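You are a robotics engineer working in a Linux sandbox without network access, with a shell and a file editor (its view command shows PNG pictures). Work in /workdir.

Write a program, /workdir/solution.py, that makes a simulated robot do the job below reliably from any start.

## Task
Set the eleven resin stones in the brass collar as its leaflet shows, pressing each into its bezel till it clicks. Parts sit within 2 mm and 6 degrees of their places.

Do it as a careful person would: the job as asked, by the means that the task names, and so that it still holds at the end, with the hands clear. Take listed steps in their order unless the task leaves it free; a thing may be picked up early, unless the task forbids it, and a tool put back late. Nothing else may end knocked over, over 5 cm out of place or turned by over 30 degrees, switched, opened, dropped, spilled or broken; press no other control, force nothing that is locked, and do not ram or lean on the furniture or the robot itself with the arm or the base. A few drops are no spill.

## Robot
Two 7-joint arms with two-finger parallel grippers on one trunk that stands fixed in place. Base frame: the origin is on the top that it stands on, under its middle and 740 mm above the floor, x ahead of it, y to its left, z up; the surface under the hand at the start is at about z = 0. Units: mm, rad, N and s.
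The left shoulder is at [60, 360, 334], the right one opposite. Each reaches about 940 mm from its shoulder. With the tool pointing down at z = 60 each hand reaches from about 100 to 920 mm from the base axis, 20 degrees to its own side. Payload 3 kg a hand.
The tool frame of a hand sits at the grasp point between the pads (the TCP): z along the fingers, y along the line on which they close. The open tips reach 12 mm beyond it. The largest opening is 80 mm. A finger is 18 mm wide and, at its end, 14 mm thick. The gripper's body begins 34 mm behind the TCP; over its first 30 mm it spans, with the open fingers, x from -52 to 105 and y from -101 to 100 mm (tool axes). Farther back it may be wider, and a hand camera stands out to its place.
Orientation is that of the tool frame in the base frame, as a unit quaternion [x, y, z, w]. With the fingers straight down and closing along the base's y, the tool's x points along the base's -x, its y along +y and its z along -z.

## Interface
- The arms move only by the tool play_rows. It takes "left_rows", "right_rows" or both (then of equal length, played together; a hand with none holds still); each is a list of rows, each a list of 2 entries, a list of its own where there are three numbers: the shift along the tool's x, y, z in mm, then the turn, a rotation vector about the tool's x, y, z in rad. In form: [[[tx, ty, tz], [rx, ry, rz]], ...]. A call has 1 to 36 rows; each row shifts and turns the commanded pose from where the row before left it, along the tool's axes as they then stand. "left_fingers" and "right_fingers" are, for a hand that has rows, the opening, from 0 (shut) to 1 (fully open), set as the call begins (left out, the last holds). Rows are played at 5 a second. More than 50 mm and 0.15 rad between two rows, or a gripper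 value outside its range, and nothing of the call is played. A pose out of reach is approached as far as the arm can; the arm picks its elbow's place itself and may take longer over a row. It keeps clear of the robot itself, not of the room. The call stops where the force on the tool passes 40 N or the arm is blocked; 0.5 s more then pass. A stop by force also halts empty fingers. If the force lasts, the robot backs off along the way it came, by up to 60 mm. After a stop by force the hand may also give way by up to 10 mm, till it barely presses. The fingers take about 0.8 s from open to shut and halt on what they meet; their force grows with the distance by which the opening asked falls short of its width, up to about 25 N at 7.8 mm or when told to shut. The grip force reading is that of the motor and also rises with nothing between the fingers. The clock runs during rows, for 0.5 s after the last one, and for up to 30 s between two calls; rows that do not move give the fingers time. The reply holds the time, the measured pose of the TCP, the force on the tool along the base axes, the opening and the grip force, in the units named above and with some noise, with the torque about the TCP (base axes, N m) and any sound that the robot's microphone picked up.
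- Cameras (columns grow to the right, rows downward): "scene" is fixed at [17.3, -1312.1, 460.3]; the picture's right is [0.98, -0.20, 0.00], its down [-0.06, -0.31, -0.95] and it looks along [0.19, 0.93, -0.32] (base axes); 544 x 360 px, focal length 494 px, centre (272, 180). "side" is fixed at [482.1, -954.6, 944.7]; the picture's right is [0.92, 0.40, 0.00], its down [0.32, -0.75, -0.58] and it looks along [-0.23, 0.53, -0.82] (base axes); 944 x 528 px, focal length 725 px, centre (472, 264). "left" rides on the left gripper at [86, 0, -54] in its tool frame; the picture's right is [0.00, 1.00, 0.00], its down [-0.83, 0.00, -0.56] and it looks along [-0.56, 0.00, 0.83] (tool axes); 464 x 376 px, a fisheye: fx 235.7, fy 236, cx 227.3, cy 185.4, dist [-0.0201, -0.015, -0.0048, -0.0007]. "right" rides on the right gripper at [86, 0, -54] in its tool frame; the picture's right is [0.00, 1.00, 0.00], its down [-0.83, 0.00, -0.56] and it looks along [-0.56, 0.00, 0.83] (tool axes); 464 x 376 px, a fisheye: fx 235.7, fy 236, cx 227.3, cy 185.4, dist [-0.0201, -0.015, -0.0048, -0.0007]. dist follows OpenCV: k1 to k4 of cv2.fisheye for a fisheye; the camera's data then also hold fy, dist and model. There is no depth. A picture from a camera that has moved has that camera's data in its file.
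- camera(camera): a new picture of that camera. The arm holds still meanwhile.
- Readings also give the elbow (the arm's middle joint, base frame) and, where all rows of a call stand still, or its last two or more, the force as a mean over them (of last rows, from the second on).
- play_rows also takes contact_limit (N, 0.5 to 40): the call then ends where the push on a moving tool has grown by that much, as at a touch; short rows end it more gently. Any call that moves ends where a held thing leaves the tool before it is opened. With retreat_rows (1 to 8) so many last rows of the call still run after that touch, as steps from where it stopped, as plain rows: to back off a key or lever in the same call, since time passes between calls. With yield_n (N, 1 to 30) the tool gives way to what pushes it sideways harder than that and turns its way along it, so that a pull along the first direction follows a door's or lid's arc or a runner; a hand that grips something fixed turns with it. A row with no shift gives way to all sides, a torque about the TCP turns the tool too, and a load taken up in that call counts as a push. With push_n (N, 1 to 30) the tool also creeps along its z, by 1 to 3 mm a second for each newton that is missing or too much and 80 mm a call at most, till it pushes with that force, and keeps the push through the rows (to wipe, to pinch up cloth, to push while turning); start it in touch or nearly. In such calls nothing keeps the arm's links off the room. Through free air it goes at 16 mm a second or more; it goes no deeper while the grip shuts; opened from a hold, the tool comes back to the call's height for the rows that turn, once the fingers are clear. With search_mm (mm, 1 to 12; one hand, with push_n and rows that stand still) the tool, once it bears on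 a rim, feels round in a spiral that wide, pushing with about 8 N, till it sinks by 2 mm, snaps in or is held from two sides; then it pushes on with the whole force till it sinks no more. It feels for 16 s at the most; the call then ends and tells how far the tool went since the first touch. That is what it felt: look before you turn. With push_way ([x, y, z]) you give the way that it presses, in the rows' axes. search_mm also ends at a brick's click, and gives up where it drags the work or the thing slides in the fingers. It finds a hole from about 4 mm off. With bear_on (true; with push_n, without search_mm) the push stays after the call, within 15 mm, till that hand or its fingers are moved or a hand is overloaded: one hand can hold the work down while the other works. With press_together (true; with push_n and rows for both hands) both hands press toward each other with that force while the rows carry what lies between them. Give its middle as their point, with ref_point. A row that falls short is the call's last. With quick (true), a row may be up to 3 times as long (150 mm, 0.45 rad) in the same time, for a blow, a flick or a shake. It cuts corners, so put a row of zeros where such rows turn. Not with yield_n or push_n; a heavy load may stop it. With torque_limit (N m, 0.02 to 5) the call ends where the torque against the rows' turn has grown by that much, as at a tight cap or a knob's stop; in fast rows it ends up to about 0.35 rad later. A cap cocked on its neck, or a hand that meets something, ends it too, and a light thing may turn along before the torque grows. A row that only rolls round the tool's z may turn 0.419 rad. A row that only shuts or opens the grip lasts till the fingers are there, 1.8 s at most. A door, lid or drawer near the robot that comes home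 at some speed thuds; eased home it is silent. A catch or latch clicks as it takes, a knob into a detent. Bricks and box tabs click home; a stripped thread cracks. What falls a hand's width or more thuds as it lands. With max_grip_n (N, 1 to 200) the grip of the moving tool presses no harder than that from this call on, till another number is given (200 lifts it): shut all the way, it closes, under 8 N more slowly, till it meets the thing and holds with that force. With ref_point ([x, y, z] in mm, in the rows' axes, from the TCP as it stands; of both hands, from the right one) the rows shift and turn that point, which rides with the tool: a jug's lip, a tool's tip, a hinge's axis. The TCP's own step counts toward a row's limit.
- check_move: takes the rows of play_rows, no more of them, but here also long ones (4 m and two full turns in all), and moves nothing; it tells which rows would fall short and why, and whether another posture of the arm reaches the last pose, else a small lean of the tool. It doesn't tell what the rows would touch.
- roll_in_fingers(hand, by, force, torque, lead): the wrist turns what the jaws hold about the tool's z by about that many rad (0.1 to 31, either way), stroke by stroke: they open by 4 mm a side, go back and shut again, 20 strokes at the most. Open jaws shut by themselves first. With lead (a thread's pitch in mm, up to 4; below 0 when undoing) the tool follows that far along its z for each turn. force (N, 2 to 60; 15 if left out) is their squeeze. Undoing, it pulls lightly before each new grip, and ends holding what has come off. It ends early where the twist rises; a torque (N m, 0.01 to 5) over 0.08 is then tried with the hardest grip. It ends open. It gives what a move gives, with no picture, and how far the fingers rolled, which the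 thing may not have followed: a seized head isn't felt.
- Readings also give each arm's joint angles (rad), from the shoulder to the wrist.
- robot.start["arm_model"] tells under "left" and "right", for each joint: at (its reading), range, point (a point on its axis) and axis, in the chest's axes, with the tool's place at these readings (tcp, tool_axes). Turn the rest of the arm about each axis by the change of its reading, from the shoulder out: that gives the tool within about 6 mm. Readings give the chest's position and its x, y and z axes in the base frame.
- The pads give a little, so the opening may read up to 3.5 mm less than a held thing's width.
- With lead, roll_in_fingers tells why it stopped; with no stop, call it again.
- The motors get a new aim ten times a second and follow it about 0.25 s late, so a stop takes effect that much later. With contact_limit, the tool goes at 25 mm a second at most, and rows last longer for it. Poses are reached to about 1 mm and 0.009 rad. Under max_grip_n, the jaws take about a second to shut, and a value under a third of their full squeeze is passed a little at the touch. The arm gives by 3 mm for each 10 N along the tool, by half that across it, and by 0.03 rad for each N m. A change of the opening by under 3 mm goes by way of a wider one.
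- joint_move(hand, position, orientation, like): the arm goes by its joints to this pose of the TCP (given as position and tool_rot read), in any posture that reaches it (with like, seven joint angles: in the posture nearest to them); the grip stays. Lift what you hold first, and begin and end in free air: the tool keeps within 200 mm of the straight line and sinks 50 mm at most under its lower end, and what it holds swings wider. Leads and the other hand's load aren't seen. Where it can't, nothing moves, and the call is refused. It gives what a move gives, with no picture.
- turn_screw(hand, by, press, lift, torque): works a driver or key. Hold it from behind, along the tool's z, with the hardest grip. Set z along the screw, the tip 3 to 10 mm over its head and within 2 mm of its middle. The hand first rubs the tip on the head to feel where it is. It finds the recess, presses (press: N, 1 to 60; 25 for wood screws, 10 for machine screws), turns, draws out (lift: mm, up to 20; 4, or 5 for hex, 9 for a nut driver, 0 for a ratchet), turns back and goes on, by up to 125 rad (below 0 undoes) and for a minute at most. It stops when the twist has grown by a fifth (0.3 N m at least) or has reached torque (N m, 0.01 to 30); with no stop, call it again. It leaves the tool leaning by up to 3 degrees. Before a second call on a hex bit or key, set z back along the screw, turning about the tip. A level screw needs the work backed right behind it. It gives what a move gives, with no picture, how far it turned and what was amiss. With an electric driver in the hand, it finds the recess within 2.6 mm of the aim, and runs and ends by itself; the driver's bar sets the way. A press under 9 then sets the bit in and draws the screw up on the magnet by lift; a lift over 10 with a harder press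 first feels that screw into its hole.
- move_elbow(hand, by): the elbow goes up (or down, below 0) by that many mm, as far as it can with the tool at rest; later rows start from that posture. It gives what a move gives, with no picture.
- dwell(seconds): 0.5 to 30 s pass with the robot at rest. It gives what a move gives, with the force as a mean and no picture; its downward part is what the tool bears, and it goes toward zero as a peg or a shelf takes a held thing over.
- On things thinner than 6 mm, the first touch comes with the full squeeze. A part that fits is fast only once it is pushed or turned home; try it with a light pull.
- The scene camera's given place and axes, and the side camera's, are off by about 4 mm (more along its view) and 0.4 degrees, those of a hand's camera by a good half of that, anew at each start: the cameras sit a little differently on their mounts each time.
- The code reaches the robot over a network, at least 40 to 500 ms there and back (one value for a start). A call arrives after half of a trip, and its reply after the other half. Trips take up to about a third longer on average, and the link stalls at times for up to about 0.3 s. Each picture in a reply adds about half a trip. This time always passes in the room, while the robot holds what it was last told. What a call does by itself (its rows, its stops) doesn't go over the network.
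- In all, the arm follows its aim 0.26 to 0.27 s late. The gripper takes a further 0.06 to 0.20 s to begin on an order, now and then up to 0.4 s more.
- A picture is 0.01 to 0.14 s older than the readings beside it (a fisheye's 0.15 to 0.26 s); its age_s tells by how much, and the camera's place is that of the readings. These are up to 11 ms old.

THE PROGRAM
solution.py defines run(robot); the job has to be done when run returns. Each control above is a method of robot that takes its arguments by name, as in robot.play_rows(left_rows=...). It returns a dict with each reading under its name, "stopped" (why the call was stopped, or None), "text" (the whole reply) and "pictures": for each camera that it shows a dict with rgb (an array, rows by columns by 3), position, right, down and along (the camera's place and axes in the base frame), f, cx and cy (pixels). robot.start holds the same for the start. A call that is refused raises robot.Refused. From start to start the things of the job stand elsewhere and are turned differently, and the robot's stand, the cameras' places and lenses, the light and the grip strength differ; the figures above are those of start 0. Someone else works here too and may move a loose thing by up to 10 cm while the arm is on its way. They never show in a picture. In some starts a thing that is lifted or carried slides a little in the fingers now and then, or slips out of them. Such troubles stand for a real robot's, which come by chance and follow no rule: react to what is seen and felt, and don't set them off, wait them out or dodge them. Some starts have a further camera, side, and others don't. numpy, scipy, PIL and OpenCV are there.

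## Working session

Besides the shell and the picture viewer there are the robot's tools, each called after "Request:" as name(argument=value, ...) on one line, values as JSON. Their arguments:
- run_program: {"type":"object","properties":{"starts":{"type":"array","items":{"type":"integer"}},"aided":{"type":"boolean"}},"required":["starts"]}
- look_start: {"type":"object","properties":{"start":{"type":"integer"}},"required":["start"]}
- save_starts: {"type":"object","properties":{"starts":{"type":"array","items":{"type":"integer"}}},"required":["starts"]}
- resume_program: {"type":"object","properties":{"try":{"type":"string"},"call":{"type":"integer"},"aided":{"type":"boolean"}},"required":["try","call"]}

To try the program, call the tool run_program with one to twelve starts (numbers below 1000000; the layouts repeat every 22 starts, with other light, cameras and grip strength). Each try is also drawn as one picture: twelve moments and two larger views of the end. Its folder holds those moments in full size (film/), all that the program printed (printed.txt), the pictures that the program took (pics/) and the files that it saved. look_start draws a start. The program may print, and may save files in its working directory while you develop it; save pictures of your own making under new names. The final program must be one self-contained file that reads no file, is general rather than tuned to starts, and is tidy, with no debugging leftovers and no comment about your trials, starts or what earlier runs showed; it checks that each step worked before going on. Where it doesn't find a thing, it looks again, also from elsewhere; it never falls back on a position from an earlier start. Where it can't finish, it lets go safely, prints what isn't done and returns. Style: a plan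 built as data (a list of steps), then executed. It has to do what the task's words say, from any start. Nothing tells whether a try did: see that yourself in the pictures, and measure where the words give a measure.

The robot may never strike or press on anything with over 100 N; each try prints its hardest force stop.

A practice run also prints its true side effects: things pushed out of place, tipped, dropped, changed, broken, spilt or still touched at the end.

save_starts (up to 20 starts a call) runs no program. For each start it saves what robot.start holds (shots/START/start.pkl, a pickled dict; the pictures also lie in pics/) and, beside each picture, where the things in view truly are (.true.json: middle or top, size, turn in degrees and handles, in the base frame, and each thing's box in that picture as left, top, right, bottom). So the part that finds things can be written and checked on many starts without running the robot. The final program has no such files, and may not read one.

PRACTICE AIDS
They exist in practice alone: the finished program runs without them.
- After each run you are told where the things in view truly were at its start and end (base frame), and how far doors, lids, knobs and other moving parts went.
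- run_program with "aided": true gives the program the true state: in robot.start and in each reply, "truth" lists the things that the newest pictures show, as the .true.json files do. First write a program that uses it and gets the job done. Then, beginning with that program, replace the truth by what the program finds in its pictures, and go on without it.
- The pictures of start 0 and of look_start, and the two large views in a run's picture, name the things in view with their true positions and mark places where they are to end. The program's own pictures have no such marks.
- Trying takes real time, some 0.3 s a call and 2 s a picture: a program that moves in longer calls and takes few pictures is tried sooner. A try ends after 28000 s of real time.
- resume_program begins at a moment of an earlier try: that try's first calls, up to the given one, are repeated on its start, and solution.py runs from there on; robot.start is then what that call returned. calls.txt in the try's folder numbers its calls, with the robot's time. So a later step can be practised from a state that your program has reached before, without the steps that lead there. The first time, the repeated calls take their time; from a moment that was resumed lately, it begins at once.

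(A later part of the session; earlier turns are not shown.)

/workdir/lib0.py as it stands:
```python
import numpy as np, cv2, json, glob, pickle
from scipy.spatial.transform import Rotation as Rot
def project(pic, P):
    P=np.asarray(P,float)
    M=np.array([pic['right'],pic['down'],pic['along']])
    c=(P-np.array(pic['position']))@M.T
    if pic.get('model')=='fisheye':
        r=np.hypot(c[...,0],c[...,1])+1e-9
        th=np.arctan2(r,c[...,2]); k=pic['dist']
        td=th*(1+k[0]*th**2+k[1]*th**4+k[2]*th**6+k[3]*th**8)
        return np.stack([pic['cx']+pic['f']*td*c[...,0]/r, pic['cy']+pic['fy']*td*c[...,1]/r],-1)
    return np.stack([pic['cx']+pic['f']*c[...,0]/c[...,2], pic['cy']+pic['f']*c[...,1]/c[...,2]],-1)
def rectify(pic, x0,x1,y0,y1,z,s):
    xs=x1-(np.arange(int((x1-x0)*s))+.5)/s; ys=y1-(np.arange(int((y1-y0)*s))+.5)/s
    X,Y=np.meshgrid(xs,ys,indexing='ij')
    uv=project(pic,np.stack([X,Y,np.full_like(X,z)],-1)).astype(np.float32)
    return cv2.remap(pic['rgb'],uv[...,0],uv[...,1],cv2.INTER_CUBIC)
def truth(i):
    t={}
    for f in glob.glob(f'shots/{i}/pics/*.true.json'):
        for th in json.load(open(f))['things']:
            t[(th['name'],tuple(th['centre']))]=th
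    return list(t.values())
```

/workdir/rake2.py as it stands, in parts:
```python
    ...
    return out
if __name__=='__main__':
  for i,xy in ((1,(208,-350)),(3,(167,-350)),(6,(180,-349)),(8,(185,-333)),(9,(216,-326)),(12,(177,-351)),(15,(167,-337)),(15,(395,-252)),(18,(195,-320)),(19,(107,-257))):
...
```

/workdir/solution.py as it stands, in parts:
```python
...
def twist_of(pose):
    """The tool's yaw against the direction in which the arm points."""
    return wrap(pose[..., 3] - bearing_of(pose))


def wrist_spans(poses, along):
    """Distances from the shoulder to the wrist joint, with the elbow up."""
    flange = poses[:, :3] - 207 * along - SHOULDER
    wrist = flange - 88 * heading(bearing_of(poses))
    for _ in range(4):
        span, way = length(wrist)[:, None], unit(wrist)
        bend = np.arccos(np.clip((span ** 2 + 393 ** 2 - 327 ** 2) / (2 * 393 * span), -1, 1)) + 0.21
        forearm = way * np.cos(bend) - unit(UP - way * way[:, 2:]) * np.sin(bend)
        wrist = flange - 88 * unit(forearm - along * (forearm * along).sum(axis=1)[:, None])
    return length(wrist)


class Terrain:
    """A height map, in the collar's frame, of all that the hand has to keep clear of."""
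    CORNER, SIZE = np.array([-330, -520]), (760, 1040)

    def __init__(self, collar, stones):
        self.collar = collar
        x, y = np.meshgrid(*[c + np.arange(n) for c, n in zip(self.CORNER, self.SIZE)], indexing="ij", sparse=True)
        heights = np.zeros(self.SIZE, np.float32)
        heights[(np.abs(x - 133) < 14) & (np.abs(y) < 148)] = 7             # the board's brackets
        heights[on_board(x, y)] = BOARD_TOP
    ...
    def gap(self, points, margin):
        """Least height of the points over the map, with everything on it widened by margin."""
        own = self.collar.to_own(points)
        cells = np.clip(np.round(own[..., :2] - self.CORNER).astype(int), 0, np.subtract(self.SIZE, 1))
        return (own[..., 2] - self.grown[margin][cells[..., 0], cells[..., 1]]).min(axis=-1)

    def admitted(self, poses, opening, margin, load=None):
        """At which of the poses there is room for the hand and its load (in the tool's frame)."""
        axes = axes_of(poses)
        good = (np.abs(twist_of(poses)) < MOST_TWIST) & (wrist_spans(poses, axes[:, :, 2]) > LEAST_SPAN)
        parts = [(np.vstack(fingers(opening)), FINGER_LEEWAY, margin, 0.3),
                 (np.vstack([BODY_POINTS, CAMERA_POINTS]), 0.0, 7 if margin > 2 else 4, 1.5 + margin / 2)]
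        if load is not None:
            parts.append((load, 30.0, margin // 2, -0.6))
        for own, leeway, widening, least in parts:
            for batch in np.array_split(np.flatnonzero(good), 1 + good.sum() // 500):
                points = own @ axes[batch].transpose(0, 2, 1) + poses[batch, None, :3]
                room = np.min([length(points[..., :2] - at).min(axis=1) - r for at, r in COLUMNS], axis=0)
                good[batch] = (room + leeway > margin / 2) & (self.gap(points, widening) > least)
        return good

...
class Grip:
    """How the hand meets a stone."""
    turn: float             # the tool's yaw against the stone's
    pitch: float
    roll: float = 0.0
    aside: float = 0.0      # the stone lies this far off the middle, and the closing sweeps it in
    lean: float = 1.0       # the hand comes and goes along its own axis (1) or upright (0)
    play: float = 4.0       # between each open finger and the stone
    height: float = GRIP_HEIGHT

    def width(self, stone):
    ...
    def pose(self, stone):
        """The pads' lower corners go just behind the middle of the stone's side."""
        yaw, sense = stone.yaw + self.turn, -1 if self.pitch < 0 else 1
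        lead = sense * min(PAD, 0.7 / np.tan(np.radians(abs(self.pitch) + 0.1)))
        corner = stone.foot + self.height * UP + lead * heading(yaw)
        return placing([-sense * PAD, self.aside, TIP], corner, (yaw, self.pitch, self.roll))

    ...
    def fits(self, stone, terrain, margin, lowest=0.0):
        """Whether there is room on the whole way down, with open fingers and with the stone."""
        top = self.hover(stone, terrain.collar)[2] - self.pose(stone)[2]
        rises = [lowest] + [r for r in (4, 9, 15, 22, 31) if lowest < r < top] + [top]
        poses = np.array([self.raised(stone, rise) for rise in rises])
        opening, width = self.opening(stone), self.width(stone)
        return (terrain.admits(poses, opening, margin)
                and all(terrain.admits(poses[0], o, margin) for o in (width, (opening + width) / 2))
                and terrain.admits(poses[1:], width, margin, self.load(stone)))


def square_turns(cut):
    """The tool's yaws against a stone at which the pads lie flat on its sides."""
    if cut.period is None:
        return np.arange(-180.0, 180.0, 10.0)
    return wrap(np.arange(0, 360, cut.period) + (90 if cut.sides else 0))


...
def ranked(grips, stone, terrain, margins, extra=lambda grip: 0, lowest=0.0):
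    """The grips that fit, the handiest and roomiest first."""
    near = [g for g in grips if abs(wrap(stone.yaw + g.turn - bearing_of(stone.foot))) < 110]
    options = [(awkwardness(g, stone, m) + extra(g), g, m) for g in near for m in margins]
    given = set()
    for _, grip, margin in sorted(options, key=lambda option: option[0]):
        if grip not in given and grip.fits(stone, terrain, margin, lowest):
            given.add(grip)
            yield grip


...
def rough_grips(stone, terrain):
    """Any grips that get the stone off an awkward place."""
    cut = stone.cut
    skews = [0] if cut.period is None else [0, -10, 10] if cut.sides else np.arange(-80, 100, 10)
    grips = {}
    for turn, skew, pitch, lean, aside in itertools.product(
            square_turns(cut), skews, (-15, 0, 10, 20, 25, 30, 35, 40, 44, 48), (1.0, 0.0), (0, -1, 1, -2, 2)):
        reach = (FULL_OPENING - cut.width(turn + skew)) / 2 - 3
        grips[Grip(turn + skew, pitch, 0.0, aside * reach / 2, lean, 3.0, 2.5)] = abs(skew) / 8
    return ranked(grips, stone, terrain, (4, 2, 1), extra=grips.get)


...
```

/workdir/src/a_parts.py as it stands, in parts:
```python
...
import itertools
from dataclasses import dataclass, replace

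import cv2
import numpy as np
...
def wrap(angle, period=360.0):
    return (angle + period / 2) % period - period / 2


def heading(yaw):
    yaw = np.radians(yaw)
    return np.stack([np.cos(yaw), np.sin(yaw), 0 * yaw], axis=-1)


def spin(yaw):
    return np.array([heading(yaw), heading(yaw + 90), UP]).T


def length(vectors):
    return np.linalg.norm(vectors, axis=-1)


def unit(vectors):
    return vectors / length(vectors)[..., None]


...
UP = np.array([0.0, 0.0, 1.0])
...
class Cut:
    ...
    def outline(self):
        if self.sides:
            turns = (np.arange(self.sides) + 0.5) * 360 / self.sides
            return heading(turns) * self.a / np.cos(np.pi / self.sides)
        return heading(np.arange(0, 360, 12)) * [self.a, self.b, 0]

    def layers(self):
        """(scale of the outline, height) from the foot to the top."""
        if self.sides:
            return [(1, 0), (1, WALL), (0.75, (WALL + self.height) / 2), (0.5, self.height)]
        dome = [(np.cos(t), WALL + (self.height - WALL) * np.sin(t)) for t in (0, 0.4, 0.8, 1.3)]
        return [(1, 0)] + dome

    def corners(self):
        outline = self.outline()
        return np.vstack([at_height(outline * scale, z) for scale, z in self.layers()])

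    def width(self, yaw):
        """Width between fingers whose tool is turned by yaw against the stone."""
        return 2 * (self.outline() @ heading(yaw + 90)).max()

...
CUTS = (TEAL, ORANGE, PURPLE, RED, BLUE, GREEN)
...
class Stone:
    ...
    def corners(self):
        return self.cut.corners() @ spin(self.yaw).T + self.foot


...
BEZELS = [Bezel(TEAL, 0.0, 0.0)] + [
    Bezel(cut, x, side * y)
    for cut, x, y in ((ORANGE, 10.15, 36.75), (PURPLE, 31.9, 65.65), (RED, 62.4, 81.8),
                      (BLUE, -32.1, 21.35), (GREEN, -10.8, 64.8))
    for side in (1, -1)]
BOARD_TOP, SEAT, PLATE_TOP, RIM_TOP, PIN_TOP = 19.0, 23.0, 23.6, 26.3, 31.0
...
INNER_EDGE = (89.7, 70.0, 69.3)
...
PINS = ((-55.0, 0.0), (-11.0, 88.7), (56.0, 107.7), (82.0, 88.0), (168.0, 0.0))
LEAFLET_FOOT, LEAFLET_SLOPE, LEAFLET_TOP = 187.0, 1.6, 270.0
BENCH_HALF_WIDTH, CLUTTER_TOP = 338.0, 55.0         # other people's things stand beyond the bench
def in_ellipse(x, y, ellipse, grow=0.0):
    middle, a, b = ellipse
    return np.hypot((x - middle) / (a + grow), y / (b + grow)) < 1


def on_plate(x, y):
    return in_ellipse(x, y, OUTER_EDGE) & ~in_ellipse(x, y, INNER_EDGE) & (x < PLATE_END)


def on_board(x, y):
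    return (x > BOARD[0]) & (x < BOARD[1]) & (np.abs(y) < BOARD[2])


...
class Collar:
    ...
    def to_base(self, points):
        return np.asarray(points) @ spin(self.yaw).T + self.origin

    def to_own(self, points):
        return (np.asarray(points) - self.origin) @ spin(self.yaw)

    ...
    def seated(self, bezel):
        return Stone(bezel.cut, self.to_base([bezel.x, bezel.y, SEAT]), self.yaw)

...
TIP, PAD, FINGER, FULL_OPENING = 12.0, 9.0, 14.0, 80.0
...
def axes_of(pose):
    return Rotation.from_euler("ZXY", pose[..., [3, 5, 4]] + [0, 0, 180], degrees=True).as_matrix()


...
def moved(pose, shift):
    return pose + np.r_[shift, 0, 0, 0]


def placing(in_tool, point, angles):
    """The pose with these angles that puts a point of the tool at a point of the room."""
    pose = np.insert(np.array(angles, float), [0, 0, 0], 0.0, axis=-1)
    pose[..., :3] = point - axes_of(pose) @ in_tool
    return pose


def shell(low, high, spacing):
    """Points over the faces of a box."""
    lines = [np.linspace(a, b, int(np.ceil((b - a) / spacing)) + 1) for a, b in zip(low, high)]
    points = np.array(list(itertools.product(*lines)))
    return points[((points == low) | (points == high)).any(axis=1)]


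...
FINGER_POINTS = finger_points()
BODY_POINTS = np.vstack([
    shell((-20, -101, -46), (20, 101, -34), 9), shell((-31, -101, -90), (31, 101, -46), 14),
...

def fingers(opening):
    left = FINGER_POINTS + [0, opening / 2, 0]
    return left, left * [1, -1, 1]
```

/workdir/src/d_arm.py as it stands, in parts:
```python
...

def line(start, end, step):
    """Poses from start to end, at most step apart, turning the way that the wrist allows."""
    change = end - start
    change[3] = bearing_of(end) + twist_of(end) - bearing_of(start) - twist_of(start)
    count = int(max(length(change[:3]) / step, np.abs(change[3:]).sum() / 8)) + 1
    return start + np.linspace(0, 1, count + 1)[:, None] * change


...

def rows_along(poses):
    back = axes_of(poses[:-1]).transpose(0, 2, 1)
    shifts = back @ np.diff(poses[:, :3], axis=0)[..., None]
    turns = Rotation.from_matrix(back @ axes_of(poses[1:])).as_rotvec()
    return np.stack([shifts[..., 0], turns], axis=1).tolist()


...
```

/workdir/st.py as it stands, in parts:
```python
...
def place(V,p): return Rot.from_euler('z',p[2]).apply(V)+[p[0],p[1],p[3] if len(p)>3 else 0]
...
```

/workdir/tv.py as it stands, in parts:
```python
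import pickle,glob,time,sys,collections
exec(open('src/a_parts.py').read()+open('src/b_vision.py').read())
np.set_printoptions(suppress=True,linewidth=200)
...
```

```bash
cd /workdir && cat > src/c_plan.py <<'EOF'


# Room for the hand --------------------------------------------------------------------------

SHOULDER = np.array([60.0, -360.0, 334.0])
MOST_TWIST = 108.0
LEAST_SPAN = 215.0                                  # shoulder to wrist with the elbow fully bent
COLUMNS = (((66.0, -354.0), 99.0), ((0.0, 0.0), 80.0))      # keep-outs: arm's foot, camera pole
FINGER_LEEWAY = 8.0                                 # the fingers may come this much closer to them
MARGINS = (4, 2, 1, 0)
CARRY_HEIGHT = 50.0                                 # of the fingertips on their way


def bearing_of(point):
    return np.degrees(np.arctan2(point[..., 1] - SHOULDER[1], point[..., 0] - SHOULDER[0]))


def twist_of(pose):
    """The tool's yaw against the direction in which the arm points."""
    return wrap(pose[..., 3] - bearing_of(pose))


def line(start, end, step):
    """Poses from start to end, at most step apart, turning the way that the wrist allows."""
    change = end - start
    change[3] = bearing_of(end) + twist_of(end) - bearing_of(start) - twist_of(start)
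    count = int(max(length(change[:3]) / step, np.abs(change[3:]).sum() / 8)) + 1
    return start + np.linspace(0, 1, count + 1)[:, None] * change


def chain(poses, step):
    return np.vstack([poses[0]] + [line(a, b, step)[1:] for a, b in zip(poses, poses[1:])])


def carried(points, poses):
    """Points of the tool's frame in the base frame, for each of the poses."""
    return points @ axes_of(poses).transpose(0, 2, 1) + poses[:, None, :3]


def wrist_spans(poses):
    """Distances from the shoulder to the wrist joint, with the elbow up."""
    along = axes_of(poses)[:, :, 2]
    flange = poses[:, :3] - 207 * along - SHOULDER
    wrist = flange - 88 * heading(bearing_of(poses))
    for _ in range(4):
        span, way = length(wrist)[:, None], unit(wrist)
        bend = np.arccos(np.clip((span ** 2 + 393 ** 2 - 327 ** 2) / (2 * 393 * span), -1, 1)) + 0.21
        forearm = way * np.cos(bend) - unit(UP - way * way[:, 2:]) * np.sin(bend)
        wrist = flange - 88 * unit(forearm - along * (forearm * along).sum(axis=1)[:, None])
    return length(wrist)


def leeway(poses, opening):
    """How far each pose is from the limits of the robot itself."""
    tips = [(x, side * (opening / 2 + FINGER), TIP) for x in (-PAD, PAD) for side in (-1, 1)]
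    rooms = [wrist_spans(poses) - LEAST_SPAN, MOST_TWIST - np.abs(twist_of(poses))]
    for own, extra in ((np.array(tips), FINGER_LEEWAY), (BODY_EDGES, 0.0)):
        points = carried(own, poses)[..., :2]
        rooms += [length(points - centre).min(axis=1) - radius + extra for centre, radius in COLUMNS]
    return np.min(rooms, axis=0)


class Terrain:
    """A height map, in the collar's frame, of all that the hand has to keep clear of."""
    CORNER, SIZE = np.array([-330, -520]), (760, 1040)

    def __init__(self, collar, stones):
        self.collar, self.stones = collar, stones
        x, y = np.ogrid[tuple(slice(c, c + n) for c, n in zip(self.CORNER, self.SIZE))]
        heights = np.zeros(self.SIZE)
        heights[(np.abs(x - 133) < 14) & (np.abs(y) < 148)] = 7             # the board's brackets
        heights[on_board(x, y)] = BOARD_TOP
        heights[in_ellipse(x, y, INNER_EDGE, 9) & ~in_ellipse(x, y, INNER_EDGE)] = PLATE_TOP
        heights[on_plate(x, y)] = RIM_TOP
        for pin_x, pin_y in PINS:
            heights[np.hypot(x - pin_x, np.abs(y) - pin_y) < 2.6] = PIN_TOP
        heights = np.maximum(heights, CLUTTER_TOP * (np.abs(y) > BENCH_HALF_WIDTH))
        heights = np.maximum(heights, np.minimum((x - LEAFLET_FOOT) * LEAFLET_SLOPE, LEAFLET_TOP))
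        heights = heights.astype(np.float32)
        for stone in stones:
            for scale, z in stone.cut.layers()[1:]:
                layer = collar.to_own(scale * stone.cut.outline() @ spin(stone.yaw).T + stone.foot)
                cells = np.round(layer[:, 1::-1] - self.CORNER[::-1]).astype(np.int32)
                cv2.fillConvexPoly(heights, cells, float(layer[0, 2] + min(z + 1.5, stone.cut.height)))
        self.grown = {m: cv2.dilate(heights, cv2.getStructuringElement(cv2.MORPH_ELLIPSE, (2 * m + 1,) * 2))
                      for m in (*MARGINS, 7)}

    def gap(self, points, margin):
        """Least height of the points over the map, with everything on it widened by margin."""
        own = self.collar.to_own(points)
        cells = np.clip(np.round(own[..., :2] - self.CORNER).astype(int), 0, np.subtract(self.SIZE, 1))
        return (own[..., 2] - self.grown[margin][cells[..., 0], cells[..., 1]]).min(axis=-1)

    def admitted(self, poses, opening, margin, load=None, least_leeway=None):
        """At which of the poses there is room for the hand and its load (in the tool's frame)."""
        good = leeway(poses, opening) > (margin if least_leeway is None else least_leeway)
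        parts = [(np.vstack(fingers(opening)), margin, 0.3),
                 (BODY_POINTS, 7 if margin > 2 else 4, 1.5 + margin / 2)]
        for own, widening, least in parts + ([] if load is None else [(load, margin // 2, -0.6)]):
            chosen = np.flatnonzero(good)
            for first in range(0, len(chosen), 500):
                batch = chosen[first:first + 500]
                good[batch] = self.gap(carried(own, poses[batch]), widening) > least
        return good

    def admits(self, poses, *args, **options):
        return self.admitted(np.atleast_2d(poses), *args, **options).all()

    def routes(self, start, end, opening, load):
        """Ways between two poses above the work, the shortest first."""
        def exits(pose):
            steps = ((0, 0), (0, 25), (35, 10), (-50, 20), (80, 30), (-100, 40))
            return [moved(pose, out * heading(bearing_of(pose)) + up * UP) for out, up in steps]

        def roomy(a, b, margin):
            return self.admits(line(a, b, 8)[1:], opening, margin, load, least_leeway=2 * margin - 4)

        firsts = [pose for k, pose in enumerate(exits(start)) if k == 0 or roomy(start, pose, 0)]
        lasts = [pose for k, pose in enumerate(exits(end)) if k == 0 or roomy(end, pose, 0)]
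        hubs = [[]] + [[np.r_[SHOULDER[:2] + 275 * heading(b)[:2], 95, b, 30, 0]] for b in (-30, 0, 30, 60)]
        ways = [[a, *hub, b] for a in firsts for hub in hubs for b in lasts]
        for way in sorted(ways, key=lambda w: length(np.diff([start, *w, end], axis=0)[:, :3]).sum()):
            if all(roomy(a, b, 4) for a, b in zip(way, way[1:])):
                yield [*way, end]


# Ways to meet a stone -----------------------------------------------------------------------

class Approach:
    """The hand comes and goes along its own axis (lean 1) or upright (lean 0)."""

    def raised(self, stone, rise):
        pose = self.pose(stone)
        along = axes_of(pose)[:, 2]
        slant = UP + self.lean * along * [1, 1, 0] / along[2]
        return pose + np.multiply.outer(rise, np.r_[slant, 0, 0, 0])

    def descent(self, stone, collar):
        """Poses from the height at which the hand travels down to the stone."""
        top = max(collar.origin[2] + CARRY_HEIGHT - stone.foot[2] - self.height, 20)
        return self.raised(stone, np.array([top] + [r for r in (31, 22, 15, 9, 4, self.lowest) if r < top]))


@dataclass(frozen=True)
class Grip(Approach):
    turn: float             # the tool's yaw against the stone's
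    pitch: float
    lean: float = 1.0
    play: float = 4.0       # between each open finger and the stone
    height: float = 3.8     # of the pads' lower corner over the stone's foot
    lowest: float = 0.0     # the hand may stay this far above its pose

    def opening(self, stone):
        return stone.cut.width(self.turn) + 2 * self.play

    def pose(self, stone):
        """The pads' lower corners go just behind the middle of the stone's side."""
        yaw, sense = stone.yaw + self.turn, -1 if self.pitch < 0 else 1
        lead = sense * min(PAD, 1.1 / np.tan(np.radians(abs(self.pitch) + 0.1)))
        corner = stone.foot + self.height * UP + lead * heading(yaw)
        return placing([-sense * PAD, 0, TIP], corner, (yaw, self.pitch, 0))

    def load(self, stone):
        """The stone's corners in the tool's frame, once it is held."""
        pose = self.pose(stone)
        return (stone.corners() - pose[:3]) @ axes_of(pose)

    def fits(self, stone, terrain, margin):
        """Whether there is room on the whole way down, with open fingers and with the stone."""
        poses, opening = self.descent(stone, terrain.collar), self.opening(stone)
        shut = opening - 2 * self.play
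        return (terrain.admits(poses, opening, margin) and terrain.admits(poses[-1], shut, margin)
                and terrain.admits(poses[:-1], shut, margin, self.load(stone)))


@dataclass(frozen=True, eq=False)
class Drag(Approach):
    """The corner of one open finger bears on the stone's top and slides it over the mat."""
    offset: np.ndarray      # the tool's pose, its position taken from the stone's foot
    shift: np.ndarray
    height: float
    lean: float
    lowest: float = 0.0

    def opening(self, stone):
        return FULL_OPENING

    def pose(self, stone):
        return moved(self.offset, stone.foot)

    def fits(self, stone, terrain, margin):
        poses = self.descent(stone, terrain.collar)
        poses = np.vstack([line(pose, moved(pose, self.shift), 6) for pose in poses])
        return terrain.admits(poses, FULL_OPENING, margin, least_leeway=-4)


def square_turns(cut):
    """The tool's yaws against a stone at which the pads lie flat on its sides."""
    if cut.period is None:
        return np.arange(-180.0, 180.0, 10.0)
    return wrap(np.arange(0, 360, cut.period) + (90 if cut.sides else 0))


def ranked(grips, stone, terrain, margins):
    """The grips that fit, the handiest and roomiest first."""
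    poses = np.array([grip.raised(stone, grip.lowest) for grip in grips])
    hopeful = terrain.admitted(poses, min(grip.opening(stone) for grip in grips), min(margins))
    options = [(abs(grip.pitch - 25) / 5 + (twist / 45) ** 2 + 1 - grip.lean + 10 / (margin + 1), k, margin)
               for k, (grip, twist) in enumerate(zip(grips, twist_of(poses))) if hopeful[k]
               for margin in margins]
    for _, k, margin in sorted(options):
        if hopeful[k] and grips[k].fits(stone, terrain, margin):
            hopeful[k] = False
            yield grips[k]


def setting_grip(target, terrain, pitch):
    """The best way to bring a stone, held at that pitch, down into its bezel, or None."""
    grips = [Grip(turn, pitch, lean=0.0, play=1.5, lowest=1.5) for turn in square_turns(target.cut)]
    return next(ranked(grips, target, terrain, MARGINS), None)


def direct_grips(stone, target, terrain, margins=(4, 2)):
    """Grips from which the stone can go straight into its bezel."""
    grips = [Grip(turn, pitch, lean) for turn in square_turns(stone.cut)
             for pitch in (25, 30, 35) for lean in (1.0, 0.0)]
    settable = cache(lambda pitch: setting_grip(target, terrain, pitch))
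    if not on_plate(*terrain.collar.to_own(stone.foot)[:2]):
        yield from (grip for grip in ranked(grips, stone, terrain, margins) if settable(grip.pitch))


def rough_grips(stone, terrain, margins=(4, 2)):
    """Any grips that get the stone off an awkward place."""
    turns = np.arange(-180.0, 180.0, 90.0) if stone.cut.period == 180 else square_turns(stone.cut)
    grips = [Grip(turn, pitch, lean, play=3.0, height=3.0) for turn in turns
             for pitch in (0, 10, 20, 25, 30, 35, 40, 44) for lean in (1.0, 0.0)]
    return ranked(grips, stone, terrain, margins)


def open_spots(collar):
    """Places on the mat beside the board, where the hand has room to turn any way."""
    return collar.to_base([(x, side * y, 0) for x in range(-20, 81, 20) for y in range(165, 270, 20)
                           for side in (-1, 1)])


def resting_places(stone, grip, terrain):
    """Where, and how turned, a stone held by that grip can be put down and be handy."""
    def awkwardness(spot):
        crowding = sum(max(0, 70 - length(spot - other.foot)) for other in terrain.stones)
        return length(spot - stone.foot) / 10 + crowding

    for spot in sorted(open_spots(terrain.collar), key=awkwardness):
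        for twist in sorted(range(-80, 81, 20), key=abs):
            placed = Stone(stone.cut, spot, bearing_of(spot) + twist - grip.turn)
            if grip.fits(placed, terrain, 4):
                yield placed


def drags(stone, terrain):
    """Drags that end where the stone can be gripped, then those that bring it nearer to that."""
    outward = heading(bearing_of(stone.foot))
    angles = np.array(list(itertools.product(
        np.arange(-100, 101, 5) + bearing_of(stone.foot), np.arange(10, 58, 2.5), range(-15, 16, 3))))
    poses, costs = [], []
    for side, off_top in itertools.product((-1, 1), (0.0, 0.25 * stone.cut.b)):
        top = stone.foot + stone.cut.height * UP + off_top * outward
        trials = placing([-PAD, side * (FULL_OPENING / 2 + FINGER), TIP], top, angles)
        trials = trials[terrain.admitted(trials, FULL_OPENING, 2, least_leeway=-3)]
        poses.append(trials)
        costs.append(off_top + np.abs(trials[:, 5]) / 8 + np.abs(trials[:, 4] - 30) / 20)
    poses, costs = np.vstack(poses), np.concatenate(costs)
    if not len(poses):
        return
    costs -= np.minimum(leeway(poses, FULL_OPENING), 8)
    poses = poses[np.argsort(costs)][::1 + len(poses) // 250]
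    slides = []
    for way in heading(np.arange(0, 360, 15)):
        left = poses
        for distance in range(8, 161, 8):
            shift = distance * way
            left = left[terrain.admitted(moved(left, shift), FULL_OPENING, 2, least_leeway=-3)]
            if not len(left) or terrain.gap(stone.corners() + shift, 4 if distance > 8 else 0) < -0.6:
                break
            if distance % 16 == 0:
                slides.append((shift, left))

    def ways(shift, left):
        options = (Drag(moved(pose, -stone.foot), shift, stone.cut.height, lean)
                   for pose in left[:12] for lean in (1.0, 0.0))
        return itertools.islice((drag for drag in options if drag.fits(stone, terrain, 2)), 3)

    def remoteness(slide):
        return length(open_spots(terrain.collar) - stone.foot - slide[0]).min()

    for shift, left in sorted(slides, key=lambda slide: length(slide[0])):
        if any(rough_grips(replace(stone, foot=stone.foot + shift), terrain, (4,))):
            yield from ways(shift, left)
    for slide in sorted(slides, key=remoteness):
        yield from ways(*slide)


def viewpoints(point, terrain):
    """Poses that give a close look at a point."""
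    for distance, pitch, twist in itertools.product((55, 85, 120, 170), (25, 35, 45), (0, -30, 30, -70, 70)):
        pose = placing([0, 0, distance], point + 19 * UP, (bearing_of(point) + twist, pitch, 0))
        if terrain.admits(pose, FULL_OPENING, 4, least_leeway=10):
            yield pose
EOF
python - <<'EOF'
s=open('/workdir/src/a_parts.py').read()
a=s.index('BODY_POINTS = np.vstack(['); b=s.index('def fingers(')
s=s[:a]+'''BODY_BOXES = (((-20, -101, -46), (20, 101, -34), 9), ((-31, -101, -90), (31, 101, -46), 14),
              ((-52, -17, -82), (-31, 17, -47), 9), ((-50, -50, -260), (50, 50, -110), 50))
CAMERA_POINTS = np.array([(x, y, z) for x, z in ((111, -66), (96, -49), (90, -84), (76, -69))
                          for y in (-12.5, 0, 12.5)])
BODY_POINTS = np.vstack([shell(*box) for box in BODY_BOXES] + [CAMERA_POINTS])
BODY_EDGES = np.vstack([shell(low, high, 36) for low, high, _ in BODY_BOXES[:3]] + [CAMERA_POINTS])


'''+s[b:]
s=s.replace("from dataclasses import dataclass, replace\n","from dataclasses import dataclass, replace\nfrom functools import cache\n")
open('/workdir/src/a_parts.py','w').write(s)
s=open('/workdir/src/d_arm.py').read()
a=s.index('def line('); b=s.index('def rows_along')
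open('/workdir/src/d_arm.py','w').write(s[:a]+s[b:])
EOF
cat > tp.py <<'EOF'
import pickle,glob,time,sys,collections
from lib0 import truth
exec(open('src/a_parts.py').read()+open('src/c_plan.py').read())
np.set_printoptions(suppress=True,linewidth=200)
def layout(i):
    S={}
    for t in truth(i):
        if t['name'].endswith('stone'):
            cut=[c for c in CUTS if c.name in t['name']][0]
            S[tuple(t['centre'])]=Stone(cut,np.r_[t['centre'][:2],0],t['yaw']+(90 if cut.name in('teal','purple','green') else 0))
    return Collar(np.array([301,-190 if i in(3,4,18,19,20) else -390,0.]),0),list(S.values())
def sg(g,s): p=g.pose(s); return f"a{twist_of(p):.0f}p{p[4]:.0f}"+(f"r{p[5]:.0f}" if abs(p[5])>.1 else '')
if __name__=='__main__':
  for i in ([int(a) for a in sys.argv[1:]] or range(22)):
    c,S=layout(i); out=[]; t0=time.time(); hub=np.array([330,c.origin[1],100,0,25,0.])
    for s in sorted(S,key=lambda s:CUTS.index(s.cut)):
        k=[n for n,b in enumerate(BEZELS) if b.cut is s.cut][-1]; tgt=c.seated(BEZELS[k]); txt=''; others=[q for q in S if q is not s]
        TF=Terrain(c,others+[c.seated(q) for q in BEZELS[:k]]); T=Terrain(c,others); name=f"{s.cut.name[:2]}({s.foot[0]:.0f},{s.foot[1]:.0f})"
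        for hop in range(5):
            g=next(direct_grips(s,tgt,TF),None)
            if g:
                if not next(TF.routes(g.descent(s,c)[0],hub,30,g.load(s)),None): txt+=' NOROUTE-direct'
                break
            if next(viewpoints(s.foot,T),None) is None: txt+=' NOVIEW'
            g=next(rough_grips(s,T),None)
            if g:
                n=next((p for p in resting_places(s,g,T) if any(direct_grips(p,tgt,TF,(4,)))),None); txt+=' grip '+sg(g,s)
                if n is None: txt+=' NOSPOT'; break
                if not next(T.routes(g.descent(s,c)[0],g.descent(n,c)[0],30,g.load(s)),None): txt+=' NOROUTE'
            else:
                g=next(drags(s,T),None)
                if g is None: txt+=' NONE'; break
                n=replace(s,foot=s.foot+g.shift); txt+=f" drag {sg(g,s)} lw{leeway(g.pose(s)[None],80)[0]:.0f} {g.shift[:2].round().astype(int)}"
                if not next(T.routes(hub,g.descent(s,c)[0],80,None),None): txt+=' NOROUTE'
            s=n; S=others+[s]
        else: txt+=' UNSOLVED'
        if txt: out.append(name+txt)
    print(i,'%.0fs'%(time.time()-t0),' | '.join(out),flush=True)
EOF
(OMP_NUM_THREADS=1 python tp.py 0 1 2 3 4 5 6 7 8 9 10 > /tmp/a.txt 2>&1 & OMP_NUM_THREADS=1 python tp.py 11 12 13 14 15 16 17 18 19 20 21 > /tmp/b.txt 2>&1; wait); cat /tmp/a.txt /tmp/b.txt
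```

```text
0 26s or(194,-284) drag a-57p30 lw12 [15  4] | re(198,-438) grip a-8p35 | gr(361,-250) drag a66p30 lw42 [-8 14]
1 24s pu(286,-254) drag a-99p30 lw9 [-8 14] | bl(208,-350) drag a-41p32 lw8 [ 0 64]
2 10s or(138,-252) drag a50p38 lw10 [15  4] grip a38p44
3 20s te(411,-441) grip a63p10 | or(170,-250) grip a15p40 | re(167,-350) drag a48p52 lw3 [ 34 -34] grip a-1p44 | bl(195,-294) drag a45p35 lw20 [-8 14] grip a46p40
4 4s te(414,-412) grip a-35p10 | pu(110,-81) grip a-65p35 | re(162,-257) grip a-3p44 | gr(394,75) grip a45p10
5 10s or(218,-504) drag a14p30 lw44 [-15   4] | pu(161,-197) grip a-7p30 | bl(156,-248) grip a3p44
6 14s bl(180,-349) drag a-47p40 lw9 [17 62]
7 19s te(415,-643) grip a86p10 | or(135,-258) drag a-39p40 lw9 [31  8] grip a5p40 | re(254,-524) drag a-94p30 lw14 [-14  -8]
8 22s or(148,-276) drag a-44p40 lw9 [23 23] grip a-30p40 | pu(364,-245) grip a45p0 | bl(185,-333) drag a-47p38 lw9 [ 0 48] grip a42p44
9 27s or(180,-284) drag a-53p32 lw8 [-16  28] grip a46p44 | pu(168,-203) grip a11p30 | bl(216,-326) drag a-44p30 lw12 [-16  28] grip a47p40
10 18s pu(349,-528) drag a-99p30 lw9 [ -8 -14] | pu(154,-223) grip a-16p35
11 6s 
12 29s or(177,-351) drag a-40p42r-3 lw7 [ 0 96] grip a-7p40 | or(216,-497) drag a94p30 lw14 [-8 14] | re(470,-174) drag a73p30 lw35 [-8 14] grip a-26p0
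13 15s re(148,-433) drag a41p42 lw11 [  0 -32] grip a-15p44
14 22s re(221,-485) drag a-10p30 lw13 [-8 14] | re(429,-132) drag a-62p30 lw46 [-16   0]
15 17s or(141,-225) grip a-14p40 | bl(167,-337) drag a-51p48r3 lw1 [24 42] grip a45p44 | gr(395,-252) drag a38p30 lw70 [-8 14]
16 20s or(283,-253) drag a-17p30 lw78 [-8 14] | pu(256,-100) drag a-78p30 lw30 [  0 -32] grip a70p0
17 27s or(261,-245) drag a-98p30 lw10 [-8 14] | pu(264,-527) drag a-99p30 lw9 [-11 -11] | pu(205,-134) grip a10p10 | bl(218,-279) grip a-23p35
18 11s or(195,-320) drag a46p38 lw20 [ 28 -16] | pu(140,-24) grip a-67p35 | re(180,-277) grip a43p40 | gr(284,84) grip a27p10
19 40s pu(161,44) drag a-67p30 lw21 [ -4 -15] grip a-58p25 | re(107,-257) drag a-47p55r-3 lw6 [23 23] grip a1p44 | bl(182,-284) drag a-53p32 lw9 [16  0] | gr(436,0) grip a-65p20
20 11s or(171,-270) drag a-53p32 lw9 [-16  28] grip a-11p44 | pu(428,-377) grip a36p10 | pu(200,63) grip a56p0
21 3s gr(439,-200) grip a-4p20
```

```bash
cd /workdir && sed -n '/^def run/,$p' runs/008_start1/solution.py; cut -c1-420 runs/008_start1/printed.txt | grep -iE "search|snap|push|press" | head -20
```

```text
def run(robot):
    x=X(robot); x.park()
    x.go([400,-450,200],down(0,0),tag=None)
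    x.go([330,-650,150],tag=None,right_fingers=0)
    for p in (0,25):
        x.go([330,-650,30],down(0,p),tag=None)
        x.go([330,-650,5],step=3,contact_limit=3,tag='touch')
        x.hold(3)
        x.go([330,-650,40],tag=None)
    p=25; c,s=np.cos(np.radians(p)),np.sin(np.radians(p))
    for name,xy,yaw,w,goal,gyaw,mode in (('teal',(398,-603),-82,22,(302.1,-389.9),0,'plain'),('orange',(353,-601),-2,18,(312.3,-426.6),0,'search'),('purple',(292,-552),27,16,(334,-455.5),0,'search')):
        print('=====',name)
        R=down(yaw,p); f=Rot.from_euler('z',yaw,degrees=True).apply([-1,0,0])
        g=np.array([*xy,3+12*c+9*s])+f*2.6
        x.go(x.pos()*[1,1,0]+[0,0,90],tag=None)
        x.go(g+[0,0,70],R,right_fingers=(w+14)/80,tag=None)
        x.go(g+[0,0,30],tag=None); x.pic(tag='pre')
        x.exact(g)
        x.hold(1,right_fingers=0,tag='close'); x.hold(2); x.pic(tag='grip')
        x.go(g+[0,0,60],tag='lift'); x.pic(tag='lift')
        R=down(gyaw,p); f=Rot.from_euler('z',gyaw,degrees=True).apply([-1,0,0])
        g=np.array([*goal,27+3+12*c+9*s])+f*2.6
        x.go(g+[0,0,30],R,tag=None)
        x.exact(g+[0,0,4]); x.pic(tag='over')
        x.go(x.cmd['right'][0]-[0,0,12],step=1,contact_limit=3,tag='touch'); x.hold(3); x.pic(tag='touch')
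        way=list(R.inv().apply([0,0,-1]))
        if mode=='plain':
            for i in range(6):
                x.go(x.cmd['right'][0]-[0,0,1],rest=3,tag='push')
        else:
            x.hold(5,push_n=15,push_way=way,search_mm=3,tag='search'); x.sync()
        x.pic(tag='pushed')
        x.hold(4,right_fingers=(w+5)/80,tag='open')
        x.go(x.pos()+[0,0,25],tag='up'); x.pic(tag='after')
    x.save()
push t 58.8 p [298.6, -390.0, 41.0] err [-0.2 -0.1  4.2] [-0.1  0.1 -0.1] F [-1.0, 0.4, 4.2] gap 20.2 43.9 ['stops so far: 1, the hardest at 40 N']
push t 60.6 p [298.6, -390.0, 40.9] err [-0.2 -0.1  5.1] [-0.1  0.2 -0.1] F [-2.2, -0.9, 11.3] gap 20.2 44.6 ['stops so far: 1, the hardest at 40 N']
push t 62.4 p [298.7, -389.8, 40.8] err [-0.1  0.1  6. ] [-0.2  0.2 -0.2] F [-4.1, -3.3, 22.0] gap 20.1 44.5 ['stops so far: 1, the hardest at 40 N']
push t 64.1 p [298.7, -389.8, 40.8] err [-0.1  0.1  7. ] [-0.2  0.2 -0.2] F [-4.0, -3.8, 20.9] gap 20.1 43.8 ['stops so far: 1, the hardest at 40 N']
push t 65.8 p [298.7, -389.8, 40.8] err [-0.1  0.1  8. ] [-0.2  0.2 -0.2] F [-5.4, -4.1, 26.8] gap 20.1 43.5 ['stops so far: 1, the hardest at 40 N']
push t 67.6 p [298.7, -389.7, 40.8] err [-0.1  0.2  9. ] [-0.2  0.1 -0.2] F [-4.0, -3.1, 31.0] gap 20.1 43.6 ['stops so far: 1, the hardest at 40 N']
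search t 108.8 p [307.5, -424.8, 41.3] err [-2.5  1.5  8.1] [-0.1 -0.2 -0.1] F [0.9, -1.6, 3.0] gap 16.4 43.1 ['the right tool went since the first touch: [-0.7, 0.6, 0.0]', 'stops so far: 1, the hardest at 40 N', 'stopped in row 5 (right hand): it sank and bears again, or is held from two sides; the commanded pose is now the measured one']
search t 148.0 p [328.8, -454.6, 41.7] err [-3.4 -0.3  2.3] [ 0.2  0.1 -0. ] F [0.2, -0.4, 3.7] gap 14.2 43.4 ['the right tool went since the first touch: [-2.8, 0.2, -2.1]', 'stops so far: 1, the hardest at 40 N', 'stopped in row 5 (right hand): it sank and bears again, or is held from two sides; the commanded pose is now the measured one']
```

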